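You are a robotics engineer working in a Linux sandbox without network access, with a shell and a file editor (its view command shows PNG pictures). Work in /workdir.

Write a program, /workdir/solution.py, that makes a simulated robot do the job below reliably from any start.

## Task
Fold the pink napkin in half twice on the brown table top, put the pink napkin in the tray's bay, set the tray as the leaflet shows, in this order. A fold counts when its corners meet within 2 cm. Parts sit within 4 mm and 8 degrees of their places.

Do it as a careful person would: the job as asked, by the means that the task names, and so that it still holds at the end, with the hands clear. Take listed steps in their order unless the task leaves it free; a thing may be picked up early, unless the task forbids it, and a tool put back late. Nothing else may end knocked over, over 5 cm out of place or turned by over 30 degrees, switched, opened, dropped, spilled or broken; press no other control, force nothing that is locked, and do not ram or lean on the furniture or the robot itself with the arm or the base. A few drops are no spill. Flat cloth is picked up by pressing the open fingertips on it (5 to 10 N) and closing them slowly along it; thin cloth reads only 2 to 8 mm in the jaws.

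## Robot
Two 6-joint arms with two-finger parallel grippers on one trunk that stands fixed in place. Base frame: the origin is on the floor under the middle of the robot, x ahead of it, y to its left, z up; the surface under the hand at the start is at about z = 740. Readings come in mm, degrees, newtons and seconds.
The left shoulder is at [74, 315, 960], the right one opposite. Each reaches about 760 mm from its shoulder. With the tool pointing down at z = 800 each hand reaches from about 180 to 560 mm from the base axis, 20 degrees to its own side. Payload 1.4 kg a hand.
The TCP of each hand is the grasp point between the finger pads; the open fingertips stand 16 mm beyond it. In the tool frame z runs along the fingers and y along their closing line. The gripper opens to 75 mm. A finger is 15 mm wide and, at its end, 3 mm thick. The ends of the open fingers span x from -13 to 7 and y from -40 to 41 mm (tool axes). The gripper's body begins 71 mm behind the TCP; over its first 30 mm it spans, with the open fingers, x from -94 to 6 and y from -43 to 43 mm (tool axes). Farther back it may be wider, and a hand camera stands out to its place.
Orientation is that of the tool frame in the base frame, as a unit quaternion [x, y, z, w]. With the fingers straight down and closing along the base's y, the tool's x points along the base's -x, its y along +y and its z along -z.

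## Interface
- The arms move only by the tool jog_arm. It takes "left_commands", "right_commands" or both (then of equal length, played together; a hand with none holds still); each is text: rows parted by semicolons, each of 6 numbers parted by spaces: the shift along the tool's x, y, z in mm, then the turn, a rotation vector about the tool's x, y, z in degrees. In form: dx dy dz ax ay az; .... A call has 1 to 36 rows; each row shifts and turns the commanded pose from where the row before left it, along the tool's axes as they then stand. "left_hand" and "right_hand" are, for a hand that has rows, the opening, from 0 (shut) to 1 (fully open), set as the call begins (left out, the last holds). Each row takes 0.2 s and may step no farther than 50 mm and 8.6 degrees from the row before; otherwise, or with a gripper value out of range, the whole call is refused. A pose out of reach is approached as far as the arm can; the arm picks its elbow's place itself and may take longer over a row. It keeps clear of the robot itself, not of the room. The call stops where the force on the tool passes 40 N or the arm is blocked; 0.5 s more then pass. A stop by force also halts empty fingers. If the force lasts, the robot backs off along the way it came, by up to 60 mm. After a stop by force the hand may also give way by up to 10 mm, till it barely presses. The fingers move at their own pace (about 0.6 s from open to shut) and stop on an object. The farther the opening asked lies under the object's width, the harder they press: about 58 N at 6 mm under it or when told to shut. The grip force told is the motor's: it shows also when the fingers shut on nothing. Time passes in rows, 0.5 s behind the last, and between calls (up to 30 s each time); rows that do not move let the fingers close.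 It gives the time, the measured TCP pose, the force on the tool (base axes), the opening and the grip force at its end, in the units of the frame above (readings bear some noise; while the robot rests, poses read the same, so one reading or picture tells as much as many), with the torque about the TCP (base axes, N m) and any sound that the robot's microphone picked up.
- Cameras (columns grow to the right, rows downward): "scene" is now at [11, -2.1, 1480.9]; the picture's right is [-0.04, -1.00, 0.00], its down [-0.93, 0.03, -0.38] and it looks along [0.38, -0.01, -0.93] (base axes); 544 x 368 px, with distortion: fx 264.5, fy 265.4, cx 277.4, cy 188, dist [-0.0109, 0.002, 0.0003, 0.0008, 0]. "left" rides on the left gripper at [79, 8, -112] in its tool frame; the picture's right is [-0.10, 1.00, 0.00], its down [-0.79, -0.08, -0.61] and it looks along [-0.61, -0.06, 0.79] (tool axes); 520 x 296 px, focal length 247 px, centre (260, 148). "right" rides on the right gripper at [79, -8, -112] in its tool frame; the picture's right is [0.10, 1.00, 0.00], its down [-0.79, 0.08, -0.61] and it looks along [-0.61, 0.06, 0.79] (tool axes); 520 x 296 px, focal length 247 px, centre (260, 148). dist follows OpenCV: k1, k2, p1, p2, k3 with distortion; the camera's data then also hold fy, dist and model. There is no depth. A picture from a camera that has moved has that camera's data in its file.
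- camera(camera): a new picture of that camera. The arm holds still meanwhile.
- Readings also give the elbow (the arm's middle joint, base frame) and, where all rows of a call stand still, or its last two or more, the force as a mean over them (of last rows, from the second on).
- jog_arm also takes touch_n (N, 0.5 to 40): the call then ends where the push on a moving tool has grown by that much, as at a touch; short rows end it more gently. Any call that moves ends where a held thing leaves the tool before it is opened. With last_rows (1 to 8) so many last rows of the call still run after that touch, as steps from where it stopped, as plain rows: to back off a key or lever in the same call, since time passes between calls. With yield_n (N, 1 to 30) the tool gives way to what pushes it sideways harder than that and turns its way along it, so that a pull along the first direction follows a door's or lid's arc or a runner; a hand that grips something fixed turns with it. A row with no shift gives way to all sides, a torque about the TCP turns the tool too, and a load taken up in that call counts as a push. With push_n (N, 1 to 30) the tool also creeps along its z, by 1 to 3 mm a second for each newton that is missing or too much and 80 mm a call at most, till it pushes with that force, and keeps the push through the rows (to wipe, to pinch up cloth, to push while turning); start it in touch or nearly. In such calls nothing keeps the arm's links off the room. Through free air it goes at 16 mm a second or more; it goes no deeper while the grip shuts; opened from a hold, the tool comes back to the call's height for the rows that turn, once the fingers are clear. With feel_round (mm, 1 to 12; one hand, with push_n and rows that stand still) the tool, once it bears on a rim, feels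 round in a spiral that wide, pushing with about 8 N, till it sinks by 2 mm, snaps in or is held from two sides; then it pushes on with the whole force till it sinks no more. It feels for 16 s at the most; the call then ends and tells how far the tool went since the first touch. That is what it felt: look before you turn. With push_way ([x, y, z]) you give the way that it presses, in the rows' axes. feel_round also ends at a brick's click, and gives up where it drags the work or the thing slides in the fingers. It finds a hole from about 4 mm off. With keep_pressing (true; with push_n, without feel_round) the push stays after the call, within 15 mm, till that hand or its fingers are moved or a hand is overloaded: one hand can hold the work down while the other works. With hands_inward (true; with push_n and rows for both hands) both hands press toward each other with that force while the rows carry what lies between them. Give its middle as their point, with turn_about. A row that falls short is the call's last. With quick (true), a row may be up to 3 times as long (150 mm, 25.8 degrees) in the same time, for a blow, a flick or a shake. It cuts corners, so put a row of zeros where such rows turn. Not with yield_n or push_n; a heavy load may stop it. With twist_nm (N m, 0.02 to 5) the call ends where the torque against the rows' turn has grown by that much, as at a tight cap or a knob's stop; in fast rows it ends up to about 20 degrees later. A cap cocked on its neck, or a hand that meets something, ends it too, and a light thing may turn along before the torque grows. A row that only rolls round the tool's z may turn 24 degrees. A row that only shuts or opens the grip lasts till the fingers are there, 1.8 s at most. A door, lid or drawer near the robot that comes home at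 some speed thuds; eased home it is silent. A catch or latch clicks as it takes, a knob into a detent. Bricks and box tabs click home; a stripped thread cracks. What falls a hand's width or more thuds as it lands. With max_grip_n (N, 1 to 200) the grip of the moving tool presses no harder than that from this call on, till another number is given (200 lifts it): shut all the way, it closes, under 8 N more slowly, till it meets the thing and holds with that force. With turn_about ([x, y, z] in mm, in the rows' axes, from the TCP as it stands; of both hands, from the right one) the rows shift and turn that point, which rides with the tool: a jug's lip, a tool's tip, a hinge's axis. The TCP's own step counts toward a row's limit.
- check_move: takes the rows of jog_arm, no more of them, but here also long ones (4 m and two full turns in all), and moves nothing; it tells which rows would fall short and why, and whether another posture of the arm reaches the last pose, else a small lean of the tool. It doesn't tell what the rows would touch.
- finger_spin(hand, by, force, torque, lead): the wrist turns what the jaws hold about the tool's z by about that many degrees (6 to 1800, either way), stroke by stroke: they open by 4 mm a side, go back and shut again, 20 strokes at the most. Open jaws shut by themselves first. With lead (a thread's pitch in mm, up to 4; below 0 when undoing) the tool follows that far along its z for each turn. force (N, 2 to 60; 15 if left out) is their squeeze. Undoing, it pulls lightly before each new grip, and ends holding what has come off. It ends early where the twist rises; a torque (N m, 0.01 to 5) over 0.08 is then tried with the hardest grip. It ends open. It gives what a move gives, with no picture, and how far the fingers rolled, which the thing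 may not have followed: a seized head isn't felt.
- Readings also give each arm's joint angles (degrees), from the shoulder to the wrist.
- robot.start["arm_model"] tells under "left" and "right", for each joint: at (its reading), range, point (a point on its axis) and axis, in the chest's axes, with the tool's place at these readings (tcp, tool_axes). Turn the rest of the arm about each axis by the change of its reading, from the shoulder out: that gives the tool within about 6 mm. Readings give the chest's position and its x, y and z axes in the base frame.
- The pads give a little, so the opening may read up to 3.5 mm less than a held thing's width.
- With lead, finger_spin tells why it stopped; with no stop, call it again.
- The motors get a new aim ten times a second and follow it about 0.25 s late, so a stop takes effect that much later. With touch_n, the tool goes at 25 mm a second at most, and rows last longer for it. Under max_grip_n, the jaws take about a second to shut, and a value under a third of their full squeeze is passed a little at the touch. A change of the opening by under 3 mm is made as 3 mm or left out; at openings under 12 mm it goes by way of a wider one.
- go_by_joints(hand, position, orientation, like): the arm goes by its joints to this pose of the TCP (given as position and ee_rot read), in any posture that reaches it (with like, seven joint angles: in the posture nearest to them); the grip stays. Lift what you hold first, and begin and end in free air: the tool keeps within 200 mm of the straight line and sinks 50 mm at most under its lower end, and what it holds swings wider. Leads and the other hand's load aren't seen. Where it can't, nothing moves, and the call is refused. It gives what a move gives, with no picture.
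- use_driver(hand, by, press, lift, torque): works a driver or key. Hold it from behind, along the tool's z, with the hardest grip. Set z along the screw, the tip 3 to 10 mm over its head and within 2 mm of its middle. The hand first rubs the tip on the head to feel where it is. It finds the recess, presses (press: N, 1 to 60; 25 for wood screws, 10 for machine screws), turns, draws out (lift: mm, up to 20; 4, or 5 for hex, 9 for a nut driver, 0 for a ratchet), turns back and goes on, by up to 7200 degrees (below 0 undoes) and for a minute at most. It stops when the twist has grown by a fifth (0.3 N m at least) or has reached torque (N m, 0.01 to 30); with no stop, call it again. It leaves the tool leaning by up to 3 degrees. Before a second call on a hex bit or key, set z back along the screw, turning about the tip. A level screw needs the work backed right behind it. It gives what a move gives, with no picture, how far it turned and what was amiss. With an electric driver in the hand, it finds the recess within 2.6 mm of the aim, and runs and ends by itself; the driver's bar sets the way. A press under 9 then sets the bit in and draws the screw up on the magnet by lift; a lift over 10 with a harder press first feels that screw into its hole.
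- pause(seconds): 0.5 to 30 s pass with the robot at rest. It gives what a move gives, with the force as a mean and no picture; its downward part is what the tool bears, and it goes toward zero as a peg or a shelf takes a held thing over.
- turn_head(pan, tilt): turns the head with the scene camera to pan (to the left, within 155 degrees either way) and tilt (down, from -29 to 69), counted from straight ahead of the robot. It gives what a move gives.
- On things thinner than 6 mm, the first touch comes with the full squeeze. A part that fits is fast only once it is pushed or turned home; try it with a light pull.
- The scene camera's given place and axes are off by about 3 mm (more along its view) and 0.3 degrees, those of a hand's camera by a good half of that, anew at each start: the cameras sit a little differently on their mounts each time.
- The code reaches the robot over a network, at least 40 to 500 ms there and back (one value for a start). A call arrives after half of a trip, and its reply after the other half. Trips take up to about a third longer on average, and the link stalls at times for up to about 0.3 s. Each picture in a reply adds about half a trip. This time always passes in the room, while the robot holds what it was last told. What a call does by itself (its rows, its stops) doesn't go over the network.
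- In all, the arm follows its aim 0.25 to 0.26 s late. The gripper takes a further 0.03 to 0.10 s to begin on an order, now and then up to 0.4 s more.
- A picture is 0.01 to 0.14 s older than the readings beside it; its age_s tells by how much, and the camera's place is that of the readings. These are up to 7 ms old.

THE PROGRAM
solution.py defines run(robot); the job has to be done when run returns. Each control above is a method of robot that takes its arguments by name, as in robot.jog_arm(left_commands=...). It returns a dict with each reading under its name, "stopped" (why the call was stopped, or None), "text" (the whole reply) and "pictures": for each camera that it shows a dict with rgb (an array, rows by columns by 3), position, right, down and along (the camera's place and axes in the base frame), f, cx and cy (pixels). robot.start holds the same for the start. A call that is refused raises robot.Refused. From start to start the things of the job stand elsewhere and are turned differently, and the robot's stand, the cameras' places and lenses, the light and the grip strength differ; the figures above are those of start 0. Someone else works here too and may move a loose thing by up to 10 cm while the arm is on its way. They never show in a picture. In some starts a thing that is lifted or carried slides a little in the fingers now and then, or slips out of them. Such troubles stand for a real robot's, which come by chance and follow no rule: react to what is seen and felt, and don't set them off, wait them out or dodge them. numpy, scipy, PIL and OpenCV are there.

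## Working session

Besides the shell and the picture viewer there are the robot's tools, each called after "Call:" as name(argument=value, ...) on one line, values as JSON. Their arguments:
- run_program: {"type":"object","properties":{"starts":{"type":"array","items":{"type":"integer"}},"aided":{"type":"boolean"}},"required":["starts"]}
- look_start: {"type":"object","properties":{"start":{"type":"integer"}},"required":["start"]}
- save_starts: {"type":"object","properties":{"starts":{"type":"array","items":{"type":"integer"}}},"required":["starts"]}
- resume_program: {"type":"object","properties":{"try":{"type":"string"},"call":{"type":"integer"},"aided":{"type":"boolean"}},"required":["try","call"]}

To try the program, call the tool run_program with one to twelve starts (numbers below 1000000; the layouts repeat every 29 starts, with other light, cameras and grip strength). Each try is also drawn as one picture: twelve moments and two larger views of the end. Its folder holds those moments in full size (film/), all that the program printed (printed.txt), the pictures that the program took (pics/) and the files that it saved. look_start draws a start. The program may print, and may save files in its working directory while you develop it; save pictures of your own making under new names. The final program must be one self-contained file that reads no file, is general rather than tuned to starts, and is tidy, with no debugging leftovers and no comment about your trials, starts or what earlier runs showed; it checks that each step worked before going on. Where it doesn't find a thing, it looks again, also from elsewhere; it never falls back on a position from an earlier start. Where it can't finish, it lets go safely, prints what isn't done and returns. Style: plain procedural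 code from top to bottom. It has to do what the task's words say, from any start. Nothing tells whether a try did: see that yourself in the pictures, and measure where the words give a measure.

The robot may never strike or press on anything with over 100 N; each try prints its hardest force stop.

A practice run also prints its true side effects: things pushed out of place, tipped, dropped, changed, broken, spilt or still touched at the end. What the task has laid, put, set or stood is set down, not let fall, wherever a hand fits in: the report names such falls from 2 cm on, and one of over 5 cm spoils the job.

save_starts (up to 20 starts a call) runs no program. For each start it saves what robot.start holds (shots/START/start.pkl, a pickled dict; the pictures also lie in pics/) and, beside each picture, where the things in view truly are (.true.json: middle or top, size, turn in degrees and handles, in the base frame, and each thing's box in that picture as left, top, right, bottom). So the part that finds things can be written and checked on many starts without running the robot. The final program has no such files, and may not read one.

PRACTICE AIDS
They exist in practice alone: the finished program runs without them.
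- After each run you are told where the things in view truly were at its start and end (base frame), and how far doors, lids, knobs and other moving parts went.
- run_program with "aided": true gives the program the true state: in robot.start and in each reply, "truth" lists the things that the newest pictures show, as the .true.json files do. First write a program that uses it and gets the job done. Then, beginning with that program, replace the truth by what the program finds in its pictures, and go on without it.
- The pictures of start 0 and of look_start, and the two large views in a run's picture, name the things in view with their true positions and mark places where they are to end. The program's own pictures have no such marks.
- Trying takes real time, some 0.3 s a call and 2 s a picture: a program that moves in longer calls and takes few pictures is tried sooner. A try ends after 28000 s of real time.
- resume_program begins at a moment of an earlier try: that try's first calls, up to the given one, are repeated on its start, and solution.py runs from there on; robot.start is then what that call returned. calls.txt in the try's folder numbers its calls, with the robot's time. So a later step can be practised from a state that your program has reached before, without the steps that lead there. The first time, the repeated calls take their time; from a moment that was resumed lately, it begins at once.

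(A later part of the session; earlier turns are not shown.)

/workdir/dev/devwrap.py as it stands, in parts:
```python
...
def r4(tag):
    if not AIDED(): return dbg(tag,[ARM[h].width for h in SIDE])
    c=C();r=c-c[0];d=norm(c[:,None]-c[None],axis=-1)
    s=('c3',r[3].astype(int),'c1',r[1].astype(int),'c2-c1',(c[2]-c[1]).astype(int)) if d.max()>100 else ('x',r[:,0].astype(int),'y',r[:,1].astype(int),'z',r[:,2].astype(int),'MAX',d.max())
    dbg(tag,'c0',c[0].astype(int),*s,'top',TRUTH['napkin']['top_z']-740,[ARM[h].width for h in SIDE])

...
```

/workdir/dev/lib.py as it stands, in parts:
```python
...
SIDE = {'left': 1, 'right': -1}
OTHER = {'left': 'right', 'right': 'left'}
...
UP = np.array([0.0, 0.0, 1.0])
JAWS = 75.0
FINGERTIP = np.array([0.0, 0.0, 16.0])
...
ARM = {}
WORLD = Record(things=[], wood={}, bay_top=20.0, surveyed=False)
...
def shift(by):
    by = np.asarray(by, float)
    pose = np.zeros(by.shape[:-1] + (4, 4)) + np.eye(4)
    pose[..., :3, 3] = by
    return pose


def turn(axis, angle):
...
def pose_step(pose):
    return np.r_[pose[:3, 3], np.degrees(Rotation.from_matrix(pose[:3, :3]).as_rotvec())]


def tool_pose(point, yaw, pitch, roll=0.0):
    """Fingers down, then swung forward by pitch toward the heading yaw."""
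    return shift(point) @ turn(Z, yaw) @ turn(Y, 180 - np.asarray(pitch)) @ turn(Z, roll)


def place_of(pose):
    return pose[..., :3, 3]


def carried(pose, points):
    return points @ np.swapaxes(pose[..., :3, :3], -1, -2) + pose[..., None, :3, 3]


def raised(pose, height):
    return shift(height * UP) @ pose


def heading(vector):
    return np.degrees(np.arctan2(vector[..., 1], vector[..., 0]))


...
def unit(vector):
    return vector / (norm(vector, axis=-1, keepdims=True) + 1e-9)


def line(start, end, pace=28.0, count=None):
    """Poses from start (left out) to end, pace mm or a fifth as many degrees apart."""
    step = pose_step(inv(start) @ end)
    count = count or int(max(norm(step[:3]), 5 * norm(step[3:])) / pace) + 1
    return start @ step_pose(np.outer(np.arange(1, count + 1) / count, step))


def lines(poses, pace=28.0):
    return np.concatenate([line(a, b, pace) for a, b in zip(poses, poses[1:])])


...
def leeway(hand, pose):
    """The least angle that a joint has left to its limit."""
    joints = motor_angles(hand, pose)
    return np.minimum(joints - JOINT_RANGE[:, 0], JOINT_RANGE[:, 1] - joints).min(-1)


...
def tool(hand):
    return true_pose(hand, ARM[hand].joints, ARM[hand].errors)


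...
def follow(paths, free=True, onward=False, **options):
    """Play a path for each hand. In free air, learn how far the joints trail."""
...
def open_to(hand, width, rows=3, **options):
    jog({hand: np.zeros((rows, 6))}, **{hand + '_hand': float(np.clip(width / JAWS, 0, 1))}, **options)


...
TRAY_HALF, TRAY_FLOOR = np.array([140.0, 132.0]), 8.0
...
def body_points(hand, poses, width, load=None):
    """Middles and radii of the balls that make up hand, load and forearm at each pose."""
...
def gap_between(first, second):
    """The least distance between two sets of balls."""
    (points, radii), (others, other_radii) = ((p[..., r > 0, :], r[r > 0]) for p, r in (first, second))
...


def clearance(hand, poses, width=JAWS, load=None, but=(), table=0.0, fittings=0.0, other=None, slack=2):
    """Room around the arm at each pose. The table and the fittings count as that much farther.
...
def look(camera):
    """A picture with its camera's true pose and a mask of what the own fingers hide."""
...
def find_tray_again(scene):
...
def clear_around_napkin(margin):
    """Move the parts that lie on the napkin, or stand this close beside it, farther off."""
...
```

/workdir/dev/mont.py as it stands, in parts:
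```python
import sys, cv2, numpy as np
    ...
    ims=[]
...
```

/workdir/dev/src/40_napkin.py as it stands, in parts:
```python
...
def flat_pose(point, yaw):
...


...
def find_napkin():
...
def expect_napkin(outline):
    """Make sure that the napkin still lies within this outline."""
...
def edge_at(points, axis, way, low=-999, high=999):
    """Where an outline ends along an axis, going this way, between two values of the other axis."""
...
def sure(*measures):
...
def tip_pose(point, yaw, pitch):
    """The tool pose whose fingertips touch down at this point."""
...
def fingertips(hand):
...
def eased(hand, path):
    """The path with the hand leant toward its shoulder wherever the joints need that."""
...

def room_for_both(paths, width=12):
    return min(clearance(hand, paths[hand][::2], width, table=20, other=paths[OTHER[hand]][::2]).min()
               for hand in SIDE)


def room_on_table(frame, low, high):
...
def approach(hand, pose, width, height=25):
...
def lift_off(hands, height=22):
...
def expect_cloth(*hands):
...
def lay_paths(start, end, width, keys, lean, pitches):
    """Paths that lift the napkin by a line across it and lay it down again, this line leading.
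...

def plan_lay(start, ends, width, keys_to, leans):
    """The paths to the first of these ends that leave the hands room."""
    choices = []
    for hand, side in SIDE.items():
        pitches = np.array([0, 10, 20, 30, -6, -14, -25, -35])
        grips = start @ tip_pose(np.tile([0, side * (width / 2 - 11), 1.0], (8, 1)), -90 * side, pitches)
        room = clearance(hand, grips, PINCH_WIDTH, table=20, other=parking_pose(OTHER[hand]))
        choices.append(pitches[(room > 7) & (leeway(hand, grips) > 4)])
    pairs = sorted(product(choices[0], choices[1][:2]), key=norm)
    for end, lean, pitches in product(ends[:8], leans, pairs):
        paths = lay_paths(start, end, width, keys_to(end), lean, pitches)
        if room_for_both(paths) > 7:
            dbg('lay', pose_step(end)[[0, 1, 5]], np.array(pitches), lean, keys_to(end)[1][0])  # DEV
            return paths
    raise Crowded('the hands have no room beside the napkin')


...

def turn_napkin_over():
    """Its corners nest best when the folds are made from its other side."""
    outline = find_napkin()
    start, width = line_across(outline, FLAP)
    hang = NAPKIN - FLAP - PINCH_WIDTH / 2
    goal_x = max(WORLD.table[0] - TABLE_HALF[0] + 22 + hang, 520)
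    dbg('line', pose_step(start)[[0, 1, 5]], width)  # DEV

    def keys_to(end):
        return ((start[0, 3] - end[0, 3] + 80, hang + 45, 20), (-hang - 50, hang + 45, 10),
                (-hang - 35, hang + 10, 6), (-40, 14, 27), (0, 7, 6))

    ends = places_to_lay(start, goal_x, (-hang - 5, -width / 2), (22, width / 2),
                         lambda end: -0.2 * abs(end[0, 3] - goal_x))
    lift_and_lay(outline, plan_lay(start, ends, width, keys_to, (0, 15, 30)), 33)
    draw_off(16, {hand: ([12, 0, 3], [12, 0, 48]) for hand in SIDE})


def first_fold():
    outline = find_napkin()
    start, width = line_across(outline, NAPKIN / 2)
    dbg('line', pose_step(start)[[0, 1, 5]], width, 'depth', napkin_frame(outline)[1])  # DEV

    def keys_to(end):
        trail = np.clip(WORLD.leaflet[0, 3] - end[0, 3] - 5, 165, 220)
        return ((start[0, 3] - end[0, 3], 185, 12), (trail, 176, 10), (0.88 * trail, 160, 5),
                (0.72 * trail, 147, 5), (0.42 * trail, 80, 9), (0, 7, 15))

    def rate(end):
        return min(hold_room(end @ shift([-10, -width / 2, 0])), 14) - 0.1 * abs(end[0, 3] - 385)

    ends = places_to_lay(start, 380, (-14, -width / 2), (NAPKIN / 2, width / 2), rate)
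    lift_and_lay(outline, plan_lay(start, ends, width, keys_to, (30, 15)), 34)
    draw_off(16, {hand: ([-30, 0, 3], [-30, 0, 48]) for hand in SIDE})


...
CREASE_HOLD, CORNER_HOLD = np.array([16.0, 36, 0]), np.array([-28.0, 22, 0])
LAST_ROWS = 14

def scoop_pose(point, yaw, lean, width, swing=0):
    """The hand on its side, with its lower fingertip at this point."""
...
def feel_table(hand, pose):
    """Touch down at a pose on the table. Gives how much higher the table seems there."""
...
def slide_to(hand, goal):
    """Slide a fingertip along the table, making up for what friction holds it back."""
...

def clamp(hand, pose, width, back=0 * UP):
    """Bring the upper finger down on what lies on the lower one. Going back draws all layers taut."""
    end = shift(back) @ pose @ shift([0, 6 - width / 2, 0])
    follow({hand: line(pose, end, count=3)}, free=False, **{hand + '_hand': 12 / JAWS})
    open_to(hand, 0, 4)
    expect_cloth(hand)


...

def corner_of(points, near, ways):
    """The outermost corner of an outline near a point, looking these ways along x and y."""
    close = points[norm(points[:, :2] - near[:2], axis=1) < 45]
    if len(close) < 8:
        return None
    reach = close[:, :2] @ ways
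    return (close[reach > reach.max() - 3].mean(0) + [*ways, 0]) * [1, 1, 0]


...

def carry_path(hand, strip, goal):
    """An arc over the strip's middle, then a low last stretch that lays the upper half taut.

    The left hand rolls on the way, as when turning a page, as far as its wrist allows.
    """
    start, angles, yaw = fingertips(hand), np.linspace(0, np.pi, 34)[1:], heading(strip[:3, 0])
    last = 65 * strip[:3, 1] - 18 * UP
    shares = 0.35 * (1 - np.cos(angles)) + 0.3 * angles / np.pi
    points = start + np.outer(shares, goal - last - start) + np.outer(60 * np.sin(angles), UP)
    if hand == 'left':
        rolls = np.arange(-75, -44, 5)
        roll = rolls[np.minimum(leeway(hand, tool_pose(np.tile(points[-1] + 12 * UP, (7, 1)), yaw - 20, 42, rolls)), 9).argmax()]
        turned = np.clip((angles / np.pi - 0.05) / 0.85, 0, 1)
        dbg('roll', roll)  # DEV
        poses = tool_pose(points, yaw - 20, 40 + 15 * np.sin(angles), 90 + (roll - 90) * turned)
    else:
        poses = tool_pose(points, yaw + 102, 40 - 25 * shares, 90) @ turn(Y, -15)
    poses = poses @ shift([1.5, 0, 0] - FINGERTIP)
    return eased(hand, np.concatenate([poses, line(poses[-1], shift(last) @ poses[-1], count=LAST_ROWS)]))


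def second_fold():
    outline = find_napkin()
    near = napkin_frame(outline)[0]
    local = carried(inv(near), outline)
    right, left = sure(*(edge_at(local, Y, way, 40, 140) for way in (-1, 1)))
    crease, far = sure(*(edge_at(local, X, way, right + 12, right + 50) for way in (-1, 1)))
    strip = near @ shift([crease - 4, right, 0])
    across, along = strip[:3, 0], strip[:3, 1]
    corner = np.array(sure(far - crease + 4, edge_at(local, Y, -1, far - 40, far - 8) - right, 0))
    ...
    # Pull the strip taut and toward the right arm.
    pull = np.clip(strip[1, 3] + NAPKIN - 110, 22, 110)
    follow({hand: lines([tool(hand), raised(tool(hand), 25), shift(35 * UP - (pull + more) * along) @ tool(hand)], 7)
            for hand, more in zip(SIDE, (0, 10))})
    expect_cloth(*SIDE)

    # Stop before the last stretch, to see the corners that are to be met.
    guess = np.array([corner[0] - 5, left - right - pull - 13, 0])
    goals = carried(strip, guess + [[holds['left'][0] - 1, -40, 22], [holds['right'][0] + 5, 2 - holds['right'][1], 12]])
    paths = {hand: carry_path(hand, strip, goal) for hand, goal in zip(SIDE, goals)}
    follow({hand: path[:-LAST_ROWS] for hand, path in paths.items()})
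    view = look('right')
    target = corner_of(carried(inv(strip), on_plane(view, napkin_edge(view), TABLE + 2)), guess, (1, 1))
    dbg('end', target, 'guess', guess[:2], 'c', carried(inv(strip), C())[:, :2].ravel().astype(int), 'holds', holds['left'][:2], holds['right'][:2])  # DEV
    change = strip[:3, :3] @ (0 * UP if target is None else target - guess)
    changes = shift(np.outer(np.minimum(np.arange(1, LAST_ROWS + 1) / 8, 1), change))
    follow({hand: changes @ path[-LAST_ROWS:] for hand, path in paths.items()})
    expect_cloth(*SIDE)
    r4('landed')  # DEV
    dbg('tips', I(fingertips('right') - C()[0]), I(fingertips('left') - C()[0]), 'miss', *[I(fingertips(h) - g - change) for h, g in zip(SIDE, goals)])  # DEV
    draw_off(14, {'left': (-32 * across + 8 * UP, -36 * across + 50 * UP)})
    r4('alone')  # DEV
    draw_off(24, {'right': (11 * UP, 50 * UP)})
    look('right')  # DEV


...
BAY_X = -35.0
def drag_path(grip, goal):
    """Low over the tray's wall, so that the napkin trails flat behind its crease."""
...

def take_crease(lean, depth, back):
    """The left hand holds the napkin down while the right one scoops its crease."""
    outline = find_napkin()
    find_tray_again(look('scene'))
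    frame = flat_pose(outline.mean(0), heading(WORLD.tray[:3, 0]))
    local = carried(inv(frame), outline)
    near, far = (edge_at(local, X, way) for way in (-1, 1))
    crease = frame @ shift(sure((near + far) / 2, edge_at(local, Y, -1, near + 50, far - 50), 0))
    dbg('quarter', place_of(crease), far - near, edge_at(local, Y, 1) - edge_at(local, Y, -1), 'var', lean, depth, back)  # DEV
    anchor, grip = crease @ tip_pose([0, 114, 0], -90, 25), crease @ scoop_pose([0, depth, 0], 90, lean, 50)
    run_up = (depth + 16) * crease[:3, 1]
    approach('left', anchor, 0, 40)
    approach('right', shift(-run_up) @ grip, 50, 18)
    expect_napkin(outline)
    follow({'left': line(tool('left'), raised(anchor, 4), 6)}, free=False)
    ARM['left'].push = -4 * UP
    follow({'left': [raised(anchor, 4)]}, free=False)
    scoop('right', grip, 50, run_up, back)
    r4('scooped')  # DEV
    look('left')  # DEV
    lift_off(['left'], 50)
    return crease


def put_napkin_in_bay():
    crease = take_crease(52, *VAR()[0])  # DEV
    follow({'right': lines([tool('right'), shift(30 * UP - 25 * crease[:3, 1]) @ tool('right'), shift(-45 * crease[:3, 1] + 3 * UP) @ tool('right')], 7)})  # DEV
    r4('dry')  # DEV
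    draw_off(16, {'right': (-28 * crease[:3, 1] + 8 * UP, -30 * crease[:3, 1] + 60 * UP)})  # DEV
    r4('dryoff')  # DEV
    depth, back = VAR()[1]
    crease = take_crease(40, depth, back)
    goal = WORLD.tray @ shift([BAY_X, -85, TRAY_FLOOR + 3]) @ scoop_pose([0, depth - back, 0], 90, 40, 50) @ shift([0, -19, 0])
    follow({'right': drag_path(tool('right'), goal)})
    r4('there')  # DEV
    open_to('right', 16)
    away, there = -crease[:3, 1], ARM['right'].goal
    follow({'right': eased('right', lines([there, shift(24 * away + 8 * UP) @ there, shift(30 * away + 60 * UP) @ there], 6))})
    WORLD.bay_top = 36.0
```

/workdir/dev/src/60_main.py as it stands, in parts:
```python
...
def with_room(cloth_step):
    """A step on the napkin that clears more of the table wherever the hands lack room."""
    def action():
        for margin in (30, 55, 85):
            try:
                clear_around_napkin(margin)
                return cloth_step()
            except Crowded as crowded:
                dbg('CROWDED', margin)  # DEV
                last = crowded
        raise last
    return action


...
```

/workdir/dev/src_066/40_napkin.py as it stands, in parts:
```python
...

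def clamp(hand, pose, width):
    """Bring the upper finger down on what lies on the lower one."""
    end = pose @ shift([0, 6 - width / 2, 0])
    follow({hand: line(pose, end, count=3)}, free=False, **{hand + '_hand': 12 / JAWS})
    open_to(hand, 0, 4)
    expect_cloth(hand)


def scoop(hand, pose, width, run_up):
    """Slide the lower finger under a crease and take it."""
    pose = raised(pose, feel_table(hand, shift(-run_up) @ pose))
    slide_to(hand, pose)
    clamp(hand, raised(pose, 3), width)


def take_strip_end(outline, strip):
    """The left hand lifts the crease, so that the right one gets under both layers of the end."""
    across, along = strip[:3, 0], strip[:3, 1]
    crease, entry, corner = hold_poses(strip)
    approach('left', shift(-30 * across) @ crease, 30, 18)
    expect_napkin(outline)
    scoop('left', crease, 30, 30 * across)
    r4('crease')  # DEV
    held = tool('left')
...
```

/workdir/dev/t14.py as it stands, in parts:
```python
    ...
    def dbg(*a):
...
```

```bash
cd /workdir/dev; cat t14.py; cat off.py | head -80; grep -E "lay|CROWDED|MISHAP|plan|STOPPED" ../runs/069_start160/dbg.txt | head -20 | cut -c1-200
```

```text
from off import *
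L.r4=L.checkpoint=lambda *a:0
def box(nap): return np.concatenate([np.linspace(a,b,60) for a,b in zip(nap,np.roll(nap,-1,0))])
for s in [int(a) for a in sys.argv[1:]] or range(29):
    O=[box(world_from_shot(s))];t0=time.time();out=[];E=[]
    for t in WORLD.things:
        if t.kind=='rose': t.pose=lying_pose('rose',middle_of(t)*[1,1,0]+740*UP,ROSE.get(s,90) if 'ROSE' in globals() else 60)
    L.find_napkin=lambda:O[0]
    def dbg(*a):
        if a[0]=='lay': E.append(flat_pose(a[1],a[1][2]));out.append('lay%s%s%d/%d'%(a[1].astype(int),a[2],a[3],a[4]))
        if a[0]=='CROWDED': out.append('CROWDED')
    L.dbg=dbg;L.lift_and_lay=L.draw_off=lambda *a:0
    def mv(t,p): out.append('%s>%d,%d'%(t.kind[:2],*place_of(p.goal)[:2]));t.pose=p.goal
    L.move_thing=mv
    try:
        with_room(turn_napkin_over)()
        O[0]=box(carried(E[0],np.array([[-255,162,0],[-255,-162,0],[20,-162,0],[20,162,0.]])))
        with_room(first_fold)();out.append('hold %d'%hold_room(E[1]@shift([-10,-162,0])))
    except Mishap as m: out.append('FAIL %s'%m)
    print(s,' '.join(out).replace('  ',' '),'%.0fs'%(time.time()-t0))
import sys; sys.path.insert(0,'/workdir/dev')
import lib as L, numpy as np, pickle, cv2, json, copy, time
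from lib import *
from mont import mont
from lg import shot, get
np.set_printoptions(precision=1,suppress=True,linewidth=170)
L.dbg=lambda *a: print(*[('%.1f'%x if isinstance(x,float) else x) for x in a])
class One:
    def __init__(s,r): s.r=r
    def camera(s,camera): return s.r
def load(run): return pickle.load(open(f'/workdir/runs/{run}/log.pkl','rb'))
def views(run,cam=None):
    o=[]
    for i,(name,kw,r,arm) in enumerate(load(run)):
        if name=='camera' and (cam is None or kw['camera']==cam):
            ARM.update(arm);WORLD.robot=One(r);v=look(kw['camera']);v.n=i;v.truth=r.get('truth');v.arm=arm;o.append(v)
    return o
def shotview(s,cam='scene'):
    d,th=shot(s);start_arms(d);WORLD.robot=One(d);return look(cam),th
def bgr(v,k=1): return cv2.resize(v.rgb[...,::-1].astype(np.uint8),None,fx=k,fy=k,interpolation=cv2.INTER_CUBIC)
def dots(im,px,k=1,c=(0,255,0),r=1):
    for p in np.reshape(px,(-1,2)):
        if abs(p).max()<5000: cv2.circle(im,tuple(((p+.5)*k-.5).round().astype(int).tolist()),r,c,-1)
    return im
def world_from_shot(s):
    "truth world of a saved start; hands parked"
    d,th=shot(s);start_arms(d)
    for h in SIDE: ARM[h].joints=joints_for(h,parking_pose(h))
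    WORLD.things=[];nap=None
    for t in th:
        kind=t['name'].split()[-1];c=np.array(t.get('centre',t.get('top')))
        if kind in PROFILE: WORLD.things.append(Record(kind=kind,seat=None,shown=0,pose=shift(c)@turn(Z,t['yaw'])@turn(Y,t['tilt'])@shift([0,0,-height_of(kind)/2])))
        if kind=='tray': WORLD.tray=shift([*c[:2],TABLE])@turn(Z,t['yaw']+90)
        if kind=='napkin': nap=np.array(t['own_corners'])
    lf=[t for t in th if t['name']=='leaflet']
    WORLD.leaflet=shift([*lf[0]['centre'][:2],TABLE])@turn(Z,lf[0]['yaw']+90)@shift([-96,0,0]) if lf else shift([nap[:,0].max()+25,nap[:,1].mean(),TABLE])
    WORLD.table=place_of(WORLD.tray)+[190,325,0]
    return nap
def truth_things(truth):
    o=[]
    for t in truth or []:
        kind=t['name'].split()[-1];c=np.array(t.get('centre',t.get('top')))
        if kind in PROFILE: o.append(Record(kind=kind,c=c,pose=shift(c)@turn(Z,t['yaw'])@turn(Y,t['tilt'])@shift([0,0,-height_of(kind)/2])))
        if kind=='tray': WORLD.tray=shift([*c[:2],TABLE])@turn(Z,t['yaw']+90)
    WORLD.leaflet=shift([900,0,740]);WORLD.things=o
    return o
def draw(v,t,pose,k=2,im=None,c=(0,255,0)):
    im=bgr(v,k) if im is None else im
    p,n,m=seen_outline(v,t,pose)
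    return dots(im,project(v,carried(pose,p)),k,c,1) if len(p) else im
def crop(im,v,t,pose,k,size=420):
    c=project(v,carried(pose,np.array([[0,0,height_of(t.kind)/2]])))[0]*k
    return cv2.getRectSubPix(im,(size,size),tuple(c.astype(float)))
#49 t128 plan left bottle h154 p20 w51 296,248 to 449,322 room 35
#82 t179 lay [520.    2.3  -0.8] [0 0] 0 -301.0
#110 t254 lay [380.5  28.9  -1.1] [-35  10] 15 220.0
#139 t328 STOPPED stopped in row 6 (left hand): the arm was blocked (arm near the other arm); the commanded pose is now the measured one {}
#139 t328 MISHAP stopped in row 6 (left hand): the arm was blocked (arm near the other arm); the commanded pose is now the measured one
#152 t353 plan left flute h62 p30 w69 457,221 to 410,522 room 26
#177 t408 lay [380.4  48.6  -1. ] [0 0] 30 220.0
#216 t507 STOPPED stopped in row 7 (left hand): the force on the tool passed its limit at 40 N (the readings are from after the stop); the commanded pose is now the measured one {}
#309 t714 plan left sleeve h40 p30 w75 602,325 to 400,-60 room 32
#339 t782 plan right sleeve h40 p30 w75 401,-65 to 459,-298 room 30
#348 t804 STOPPED stopped in row 3 (right hand): the held thing left the tool; the commanded pose is now the measured one {}
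#348 t804 MISHAP the sleeve has slipped out
#363 t837 plan right sleeve h40 p30 w75 398,-66 to 459,-298 room 35
#474 t1031 plan left bottle h154 p20 w51 440,325 to 400,-60 room 106
#500 t1078 plan right bottle h154 p20 w51 396,-59 to 459,-298 room 120
#549 t1167 plan left vase h42 p35 w56 319,473 to 400,-60 room 23
#575 t1221 plan right vase h42 p35 w56 401,-64 to 459,-369 room 37
#621 t1303 plan left rose h59 p83 w29 529,418 to 270,-51 room 16
#653 t1360 plan right rose h106 p55 w50 360,-101 to 459,-369 room 12
#762 t1537 plan left flute h62 p30 w69 243,348 to 400,-60 room 26
```

```bash
cd /workdir/dev; cp -r src src_069; python3 - <<'E'
import re
p='src/40_napkin.py';s=open(p).read()
def rep(a,b,n=1):
    global s
    assert s.count(a)==n,(a,s.count(a))
    s=s.replace(a,b)
rep('''def room_for_both(paths, width=12):
    return min(clearance(hand, paths[hand][::2], width, table=20, other=paths[OTHER[hand]][::2]).min()
               for hand in SIDE)
''','''def room_for_both(paths, width=12):
    apart = gap_between(*(body_points(hand, paths[hand][::2], width) for hand in SIDE)).min()
    return min(apart - 12, *(clearance(hand, paths[hand][::2], width, table=20, other=paths[OTHER[hand]][::2]).min()
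                             for hand in SIDE))
''')
rep('''def plan_lay(start, ends, width, keys_to, leans):
    """The paths to the first of these ends that leave the hands room."""
    choices = []
    for hand, side in SIDE.items():
        pitches = np.array([0, 10, 20, 30, -6, -14, -25, -35])
        grips = start @ tip_pose(np.tile([0, side * (width / 2 - 11), 1.0], (8, 1)), -90 * side, pitches)
''','''def plan_lay(start, ends, width, keys_to, leans, pitches):
    """The paths to the first of these ends that leave the hands room."""
    choices = []
    for hand, side in SIDE.items():
        grips = start @ tip_pose(np.tile([0, side * (width / 2 - 11), 1.0], (len(pitches), 1)), -90 * side, pitches)
''')
rep('''    for end, lean, pitches in product(ends[:8], leans, pairs):
        paths = lay_paths(start, end, width, keys_to(end), lean, pitches)
        if room_for_both(paths) > 7:
            dbg('lay', pose_step(end)[[0, 1, 5]], np.array(pitches), lean''','''    for end, lean, pair in product(ends[:8], leans, pairs):
        paths = lay_paths(start, end, width, keys_to(end), lean, pair)
        if room_for_both(paths) > 7:
            dbg('lay', pose_step(end)[[0, 1, 5]], np.array(pair), lean''')
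rep('def turn_napkin_over():','def turn_napkin_over(pitches):')
rep('def first_fold():','def first_fold(pitches):')
rep('keys_to, (0, 15, 30)), 33)','keys_to, (0, 15, 30), pitches), 33)')
rep('keys_to, (30, 15)), 34)','keys_to, (30, 15), pitches), 34)')
rep('LAST_ROWS = 14','LAST_ROWS = 8')
a=s.index('def clamp(');b=s.index('def corner_of(')
s=s[:a]+'''def clamp(hand, pose, width):
    """Bring the upper finger down on what lies on the lower one."""
    follow({hand: line(pose, pose @ shift([0, 6 - width / 2, 0]), count=3)}, free=False, **{hand + '_hand': 12 / JAWS})
    open_to(hand, 0, 4)
    expect_cloth(hand)


def scoop(hand, pose, width, run_up, least=0.0):
    """Slide the lower finger under a crease and take it; go deeper if the fingers hold too few layers."""
    pose = raised(pose, feel_table(hand, shift(-run_up) @ pose) + 2)
    slide_to(hand, pose)
    clamp(hand, raised(pose, 1), width)
    if ARM[hand].width < least:
        dbg('  again', ARM[hand].width)  # DEV
        open_to(hand, 12)
        follow({hand: line(ARM[hand].goal, pose, count=3)}, free=False, **{hand + '_hand': width / JAWS})
        pose = shift(10 * unit(run_up)) @ pose
        slide_to(hand, pose)
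        clamp(hand, raised(pose, 1), width)
    return pose


'''+s[b:]
a=s.index('def carry_path(');b=s.index('def second_fold(')
s=s[:a]+'''def carry_path(hand, strip, goal):
    """An arc over the strip's middle. The left hand rolls, as when turning a page, as far as its wrist allows."""
    start, angles, yaw = fingertips(hand), np.linspace(0, np.pi, 37)[1:], heading(strip[:3, 0])
    shares = 0.35 * (1 - np.cos(angles)) + 0.3 * angles / np.pi
    points = start + np.outer(shares, goal - start) + np.outer((0.35 * norm(goal - start) - 20) * np.sin(angles), UP)
    if hand == 'left':
        rolls = np.arange(-75, -44, 5)
        slack = leeway(hand, tool_pose(np.tile(goal + 25 * UP, (len(rolls), 1)), yaw - 20, 42, rolls))
        roll, turned = rolls[np.minimum(slack, 9).argmax()], np.clip((angles / np.pi - 0.05) / 0.73, 0, 1)
        poses = tool_pose(points, yaw - 20, 40 + 15 * np.sin(angles), 90 + (roll - 90) * turned)
    else:
        poses = tool_pose(points, yaw + 102, 40 - 25 * shares, 90) @ turn(Y, -15)
    return eased(hand, poses @ shift([1.5, 0, 0] - FINGERTIP))


'''+s[b:]
rep('''[[holds['left'][0] - 1, -40, 22], [holds['right'][0] + 5, 2 - holds['right'][1], 12]])''',
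'''[[holds['left'][0], -56, 24], [holds['right'][0] + 1, -5 - holds['right'][1], 12]])''')
rep('''    changes = shift(np.outer(np.minimum(np.arange(1, LAST_ROWS + 1) / 8, 1), change))
    follow({hand: changes @ path[-LAST_ROWS:] for hand, path in paths.items()})
''','''    changes = shift(np.outer(np.minimum(np.arange(1, LAST_ROWS + 1) / 5, 1), change))
    follow({hand: changes @ path[-LAST_ROWS:] for hand, path in paths.items()})
''')
a=s.index('def take_crease(')
s=s[:a]+'''def put_napkin_in_bay():
    """The left hand holds the napkin down while the right one scoops its crease."""
    outline = find_napkin()
    find_tray_again(look('scene'))
    frame = flat_pose(outline.mean(0), heading(WORLD.tray[:3, 0]))
    local = carried(inv(frame), outline)
    near, far = (edge_at(local, X, way) for way in (-1, 1))
    crease = frame @ shift(sure((near + far) / 2, edge_at(local, Y, -1, near + 50, far - 50), 0))
    dbg('quarter', place_of(crease), far - near, edge_at(local, Y, 1) - edge_at(local, Y, -1))  # DEV
    anchor, grip = crease @ tip_pose([0, 114, 0], -90, 25), crease @ scoop_pose([0, 40, 0], 90, 52, 50)
    along = crease[:3, 1]
    approach('left', anchor, 0, 40)
    approach('right', shift(-56 * along) @ grip, 50, 18)
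    expect_napkin(outline)
    follow({'left': line(tool('left'), raised(anchor, 4), 6)}, free=False)
    ARM['left'].push = -4 * UP
    follow({'left': [raised(anchor, 4)]}, free=False)
    grip = scoop('right', grip, 50, 56 * along, least=3.2)
    r4('scooped')  # DEV
    lift_off(['left'], 50)

    goal = WORLD.tray @ shift([BAY_X, -85, TRAY_FLOOR + 3]) @ inv(crease) @ grip @ shift([0, -19, 0])
    follow({'right': drag_path(tool('right'), goal)})
    r4('there')  # DEV
    open_to('right', 16)
    there = ARM['right'].goal
    way_out = [there, shift(14 * UP - 40 * along) @ there, shift(66 * UP - 46 * along) @ there]
    follow({'right': eased('right', lines(way_out, 6))})
    WORLD.bay_top = 36.0
'''
open(p,'w').write(s)
p='src/60_main.py';s=open(p).read()
rep('''    """A step on the napkin that clears more of the table wherever the hands lack room."""
    def action():
        for margin in (30, 55, 85):
            try:
                clear_around_napkin(margin)
                return cloth_step()
''','''    """A step on the napkin. Where the hands lack room, more is cleared away; at last they lean far inward."""
    def action():
        pitches = np.array([0, 10, 20, 30, -6, -14, -25, -35])
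        for margin, count in ((30, 6), (55, 6), (85, 6), (85, 8)):
            try:
                clear_around_napkin(margin)
                return cloth_step(pitches[:count])
''')
open(p,'w').write(s)
E
./build.sh dev; python3 t14.py 2>&1 | cut -c1-220; grep -E " (there|scooped|NAP4|dry|dryoff|NAP3|quarter) " ../runs/069_start148/dbg.txt | cut -c1-200
```

```text
0 ro>333,623 lay[519 109  0][0 0]0/-301 lay[380 126  0][-6 0]30/220 hold 16 7s
1 bo>453,315 sl>301,509 lay[520 -1  0][0 0]0/-301 lay[380 22  0][0 0]30/173 hold 11 8s
2 lay[542 -40  0][0 0]0/-301 lay[380 -32  0][-6 0]30/220 hold 16 1s
3 sl>264,568 bo>562,372 ro>437,449 lay[519 59  0][0 0]0/-301 lay[380 83  0][0 0]30/216 hold 15 15s
4 lay[592 -5  0][0 0]0/-301 lay[380 18  0][0 0]30/220 hold 16 1s
5 fl>561,263 bo>549,389 lay[520 -49  3][0 0]0/-301 lay[378 -33  3][0 0]30/197 hold 14 8s
6 bo>378,411 lay[592 50  0][0 0]0/-301 lay[380 75  0][0 0]30/220 hold 16 2s
7 fl>544,597 va>440,633 bo>343,478 lay[542 109  0][0 0]0/-301 lay[380 117  0][0 0]30/220 hold 16 8s
8 sl>393,493 lay[593  0  0][-6 0]0/-301 lay[380 16  0][0 0]30/220 hold 16 14s
9 bo>571,255 ro>494,357 lay[542 -90  0][-6 0]0/-301 lay[380 -65  0][0 0]30/220 hold 16 11s
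10 fl>559,385 va>611,282 ro>293,365 lay[542 -90  0][-6 0]0/-301 lay[380 -65  0][0 0]30/220 hold 16 18s
11 fl>357,521 lay[519 59  0][0 0]0/-301 lay[380 84  0][0 0]30/220 hold 16 10s
12 lay[592 -57  0][-6 0]0/-301 lay[379 -35  0][0 0]30/220 hold 15 1s
13 fl>595,308 va>615,418 lay[542 -32  0][0 0]0/-301 lay[380 -33  0][-6 0]30/220 hold 16 9s
14 bo>636,228 ro>538,431 lay[592 -90  0][20 0]0/-301 CROWDED fl>616,419 lay[380 -65  0][0 0]30/220 hold 16 12s
15 fl>456,469 bo>225,474 lay[500 33  0][0 0]0/-301 lay[359 26  0][0 0]30/180 hold 12 11s
16 bo>658,384 ro>357,452 lay[592  9  0][0 0]0/-301 fl>564,498 lay[380 34  0][0 0]30/220 hold 16 13s
17 ro>354,355 lay[519 -90  0][-14  0]0/-301 lay[380 -65  0][-14  0]30/220 hold 16 8s
18 bo>400,455 lay[592  4  0][0 0]0/-301 lay[380 20  0][0 0]30/220 hold 16 3s
19 lay[ 519 -107  -1][-6 0]0/-301 lay[380 -79 -1][-14  0]15/200 hold 14 1s
20 bo>557,534 lay[542 54  0][0 0]0/-301 lay[380 70  0][0 0]30/220 hold 16 2s
21 lay[592 -4  0][-6 0]0/-301 lay[380 19  0][0 0]30/220 hold 16 1s
22 fl>590,389 bo>683,463 ro>476,551 lay[592 109  0][0 0]0/-301 lay[380 134  0][ 0 10]30/220 hold 16 10s
23 va>425,429 fl>519,381 ro>426,226 lay[519 -90  0][0 0]0/-301 lay[380 -65  0][0 0]30/220 hold 16 12s
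24 lay[542 -43  0][-6 0]0/-301 lay[380 -18  0][-6 0]30/220 hold 16 1s
25 ro>461,436 lay[519  9  0][-6 0]0/-301 lay[380 34  0][0 0]30/220 hold 16 7s
26 bo>519,297 lay[519 -49  0][0 0]0/-301 lay[380 -24  0][0 0]30/220 hold 15 3s
27 sl>485,400 ro>381,504 lay[500 -16  0][0 0]0/-301 fl>597,367 lay[359 -23  0][0 0]30/190 hold 13 17s
28 sl>434,574 bo>647,379 ro>499,535 lay[592 59  0][-6 0]0/-301 lay[380 84  0][0 0]30/220 hold 16 14s
#210 t459 NAP3 c0 [525 116 742] x [ 0 -1 -1  0] y [ 0 -3 -6 -6] z [ 0  1  2 -1] MAX 6.4 top 30.0 [13.9, 24.1]
#216 t471 quarter [445.  -44.6 740. ] 158.4 155.8 var 52 34 10
#231 t503 scooped c0 [525 117 742] x [ 0 -2 -1  0] y [ 0 -3 -6 -7] z [ 0  1  2 -1] MAX 7.1 top 46.0 [0.0, 2.9]
#235 t509 dry c0 [506  95 742] x [ 0 -1  4  0] y [  0  -4 -11  -7] z [ 0  1  1 -1] MAX 11.7 top 48.0 [0.0, 2.9]
#237 t514 dryoff c0 [506  95 742] x [ 0 -1  3  0] y [  0  -4 -11  -7] z [ 0  1  1 -1] MAX 11.4 top 31.0 [0.0, 15.9]
#243 t525 quarter [438.3 -74.3 740. ] 163.0 155.7 var 40 34 10
#258 t554 scooped c0 [506  93 742] x [0 2 7 0] y [  0  -9 -17  -7] z [ 0  1  0 -1] MAX 18.4 top 42.0 [0.0, 2.3]
#263 t566 there c0 [ 396 -190  750] x [ 0 -4 -1  3] y [  0 -15 -22   1] z [ 0  1  1 -1] MAX 23.4 top 49.0 [0.0, 2.3]
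#265 t571 NAP4 c0 [ 396 -189  750] x [ 0 -4 -1  3] y [  0 -15 -21   1] z [ 0  1  1 -1] MAX 22.4 top 35.0 [0.0, 16.5]
```

```bash
cd /workdir/dev; cat t40.py; cat t45.py; cat t47.py; cat t44.py; cat t49.py
```

```text
from off import *
ims=[]
for run,ns in (('069_start2',(555,593,664,735)),('069_start155',(696,767)),('069_start18',(562,736))):
    vs={v.n:v for v in views(run,'right')}
    for n in ns:
        v=vs[min(vs,key=lambda k:abs(k-n))]; im=bgr(v,1.2); cv2.putText(im,f'{run[9:]} {v.n}',(5,15),0,.5,(0,255,0),1); ims.append(im)
mont(ims,2,'/tmp/m.png')
from off import *
ims=[]
for run,ck,ns in (('069_start155',7,(570,611)),('069_start2',7,(467,)),('069_start4',5,(309,)),('069_start12',5,(541,)),('069_start164',7,(603,))):
    n,arm,w,t=pickle.load(open(f'../runs/{run}/ck_{ck}.pkl','rb'));vars(WORLD).update(w)
    vs={v.n:v for v in views(run,'left')}
    for n in ns:
        v=vs[min(vs,key=lambda k:abs(k-n))];ARM.update(v.arm);load=ARM['right'].load
        WORLD.things=[t for t in w['things'] if t.seat is not None]
        pose,agree=fit_thing([v],load,load_pose('right'),[6,6,6,2,4,2],tool('right'))
        im=draw(v,load,load_pose('right'),3,None,(255,0,0));im=draw(v,load,pose,3,im)
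        holder=[t for t in WORLD.things if t.kind==('vase' if load.kind=='rose' else 'sleeve')][0]
        im=draw(v,holder,holder.pose,3,im,(0,255,255))
        c=project(v,(place_of(pose)+20*UP)[None])[0]*3
        im=cv2.getRectSubPix(im,(420,640),tuple(c.astype(float)));cv2.putText(im,f'{run} {v.n} {agree:.2f}',(5,15),0,.5,(0,255,0),1); ims.append(im)
mont(ims,3,'/tmp/m.png')
from off import *
run='069_start155'
n,arm,w,t=pickle.load(open(f'../runs/{run}/ck_9.pkl','rb'));vars(WORLD).update(w)
known=[t for t in WORLD.things if t.seat is not None or t.kind=='block']
allv={v.n:v for v in views(run) if 803<=v.n<=862}
ims=[]
for ns in ((808,816,818,820),(851,853,855,857),(825,),(845,)):
    vs=[allv[n] for n in ns];WORLD.things=known
    tr=[x for x in vs[0].truth if 'flute' in x['name'] and x['tilt']>45][0];print(tr['centre'],tr['yaw'],tr['tilt'],tr.get('size'))
    c=np.array(tr['centre'],float);c[2]=740
    for v in vs:
        likeness(v,np.ones(3));px=project(v,(c+22*UP)[None]+np.linspace(-15,15,5)[:,None]*level(tr['yaw']));
        if ns[0]>850: print(v.n,(100*sample(v.tints,px[None])[0]).astype(int).tolist())
    for yaw in (tr['yaw']+90,tr['yaw']-90):
        th=Record(kind='flute',pose=lying_pose('flute',c,yaw))
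        for sp in ([7,7,2,.5,.5,5],[7,7,3,3,3,5]):
            pose,ag=fit_thing(vs,th,th.pose,sp,shift(middle_of(th)))
            print(ns[0],yaw,'agree %.2f'%ag,place_of(pose-th.pose),'slope %.1f'%np.degrees(np.arcsin(pose[2,2])),'edge %.3f'%np.mean([edge_scores(v,th,pose,pose[None],.8) for v in vs]),'col %.2f'%colour_scores(vs,'flute',pose[None])[0])
        for v in vs[-2:]: ims.append(crop(draw(v,th,pose,3),v,th,pose,3,320))
mont(ims,4,'/tmp/m.png')
from off import *
n,arm,w,t=pickle.load(open('../runs/069_start146/ck_7.pkl','rb'));ARM.update(arm);vars(WORLD).update(w)
for th in WORLD.things: print(th.kind,place_of(th.pose),middle_of(th),heading(th.pose[:3,2]) if not upright(th) else '')
print({k:(v.get('centre'),v.get('yaw'),v.get('tilt')) for k,v in t.items() if k in('rose','block')},WORLD.table)
for h in SIDE: ARM[h].joints=joints_for(h,parking_pose(h))
rose=[t for t in WORLD.things if t.kind=='rose'][0]
for drop in (0,1):
  if drop: WORLD.things=[t for t in WORLD.things if t.kind!='flute']
  for hold in product((80,62,30),(83,-83,98,-68,68,-98,113,-53,53,-113,125,-40,40,-125),(9,)):
    grip=grip_pose(*hold)
    tools,rating,room=best_poses('left',rose,rose.pose[None],grip,18,[25])
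    al=(rose.pose@SPINS@grip); al=al[(al[:,2,2]<-.2)&(abs(al[:,2,1])<.35)]
    if len(al): print(drop,hold,len(al),'leeway',[round(leeway('left',e).max()) for e in (al,raised(al,25),al@shift([0,0,-85]))],'room',room.max(initial=-99).round())
print(plan_closer(rose))
from off import *
for s in (0,1,2,4,10,12,18,20):
    world_from_shot(s);WORLD.bay_top=36
    WORLD.things=[Record(kind=st.kind,pose=seat_pose(st,st.rest),seat=1) for st in STEPS[:4]]
    for st in STEPS[4:]:
        th=Record(kind='flute',pose=shift(relay_point()),seat=None);out=[]
        for h,a in product((64,78,95),(20,30,40,50,60)):
            grip=grip_pose(h,a,0);held=load_balls(Record(kind='flute',pose=inv(grip)))
            if held[held[:,0]>-100,2].min()<-67: continue
            puts,rating,room=best_poses('right',th,seat_pose(st,0)[None],grip,53,[20,50])
            if len(room) and room.max()>1:
                sh=rim_shows(puts,grip,19.7);k=rating.argmax();k2=(rating+20*np.minimum(sh,.8)).argmax()
                out.append('h%da%d r%d@%d s%.1f'%(h,a,room[k],heading(puts[k][:3,2]),sh[k]))
        print(s,place_of(seat_pose(st,0))[:2].astype(int),' | '.join(out))
        WORLD.things.append(Record(kind=st.kind,pose=seat_pose(st,st.rest),seat=1))
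```

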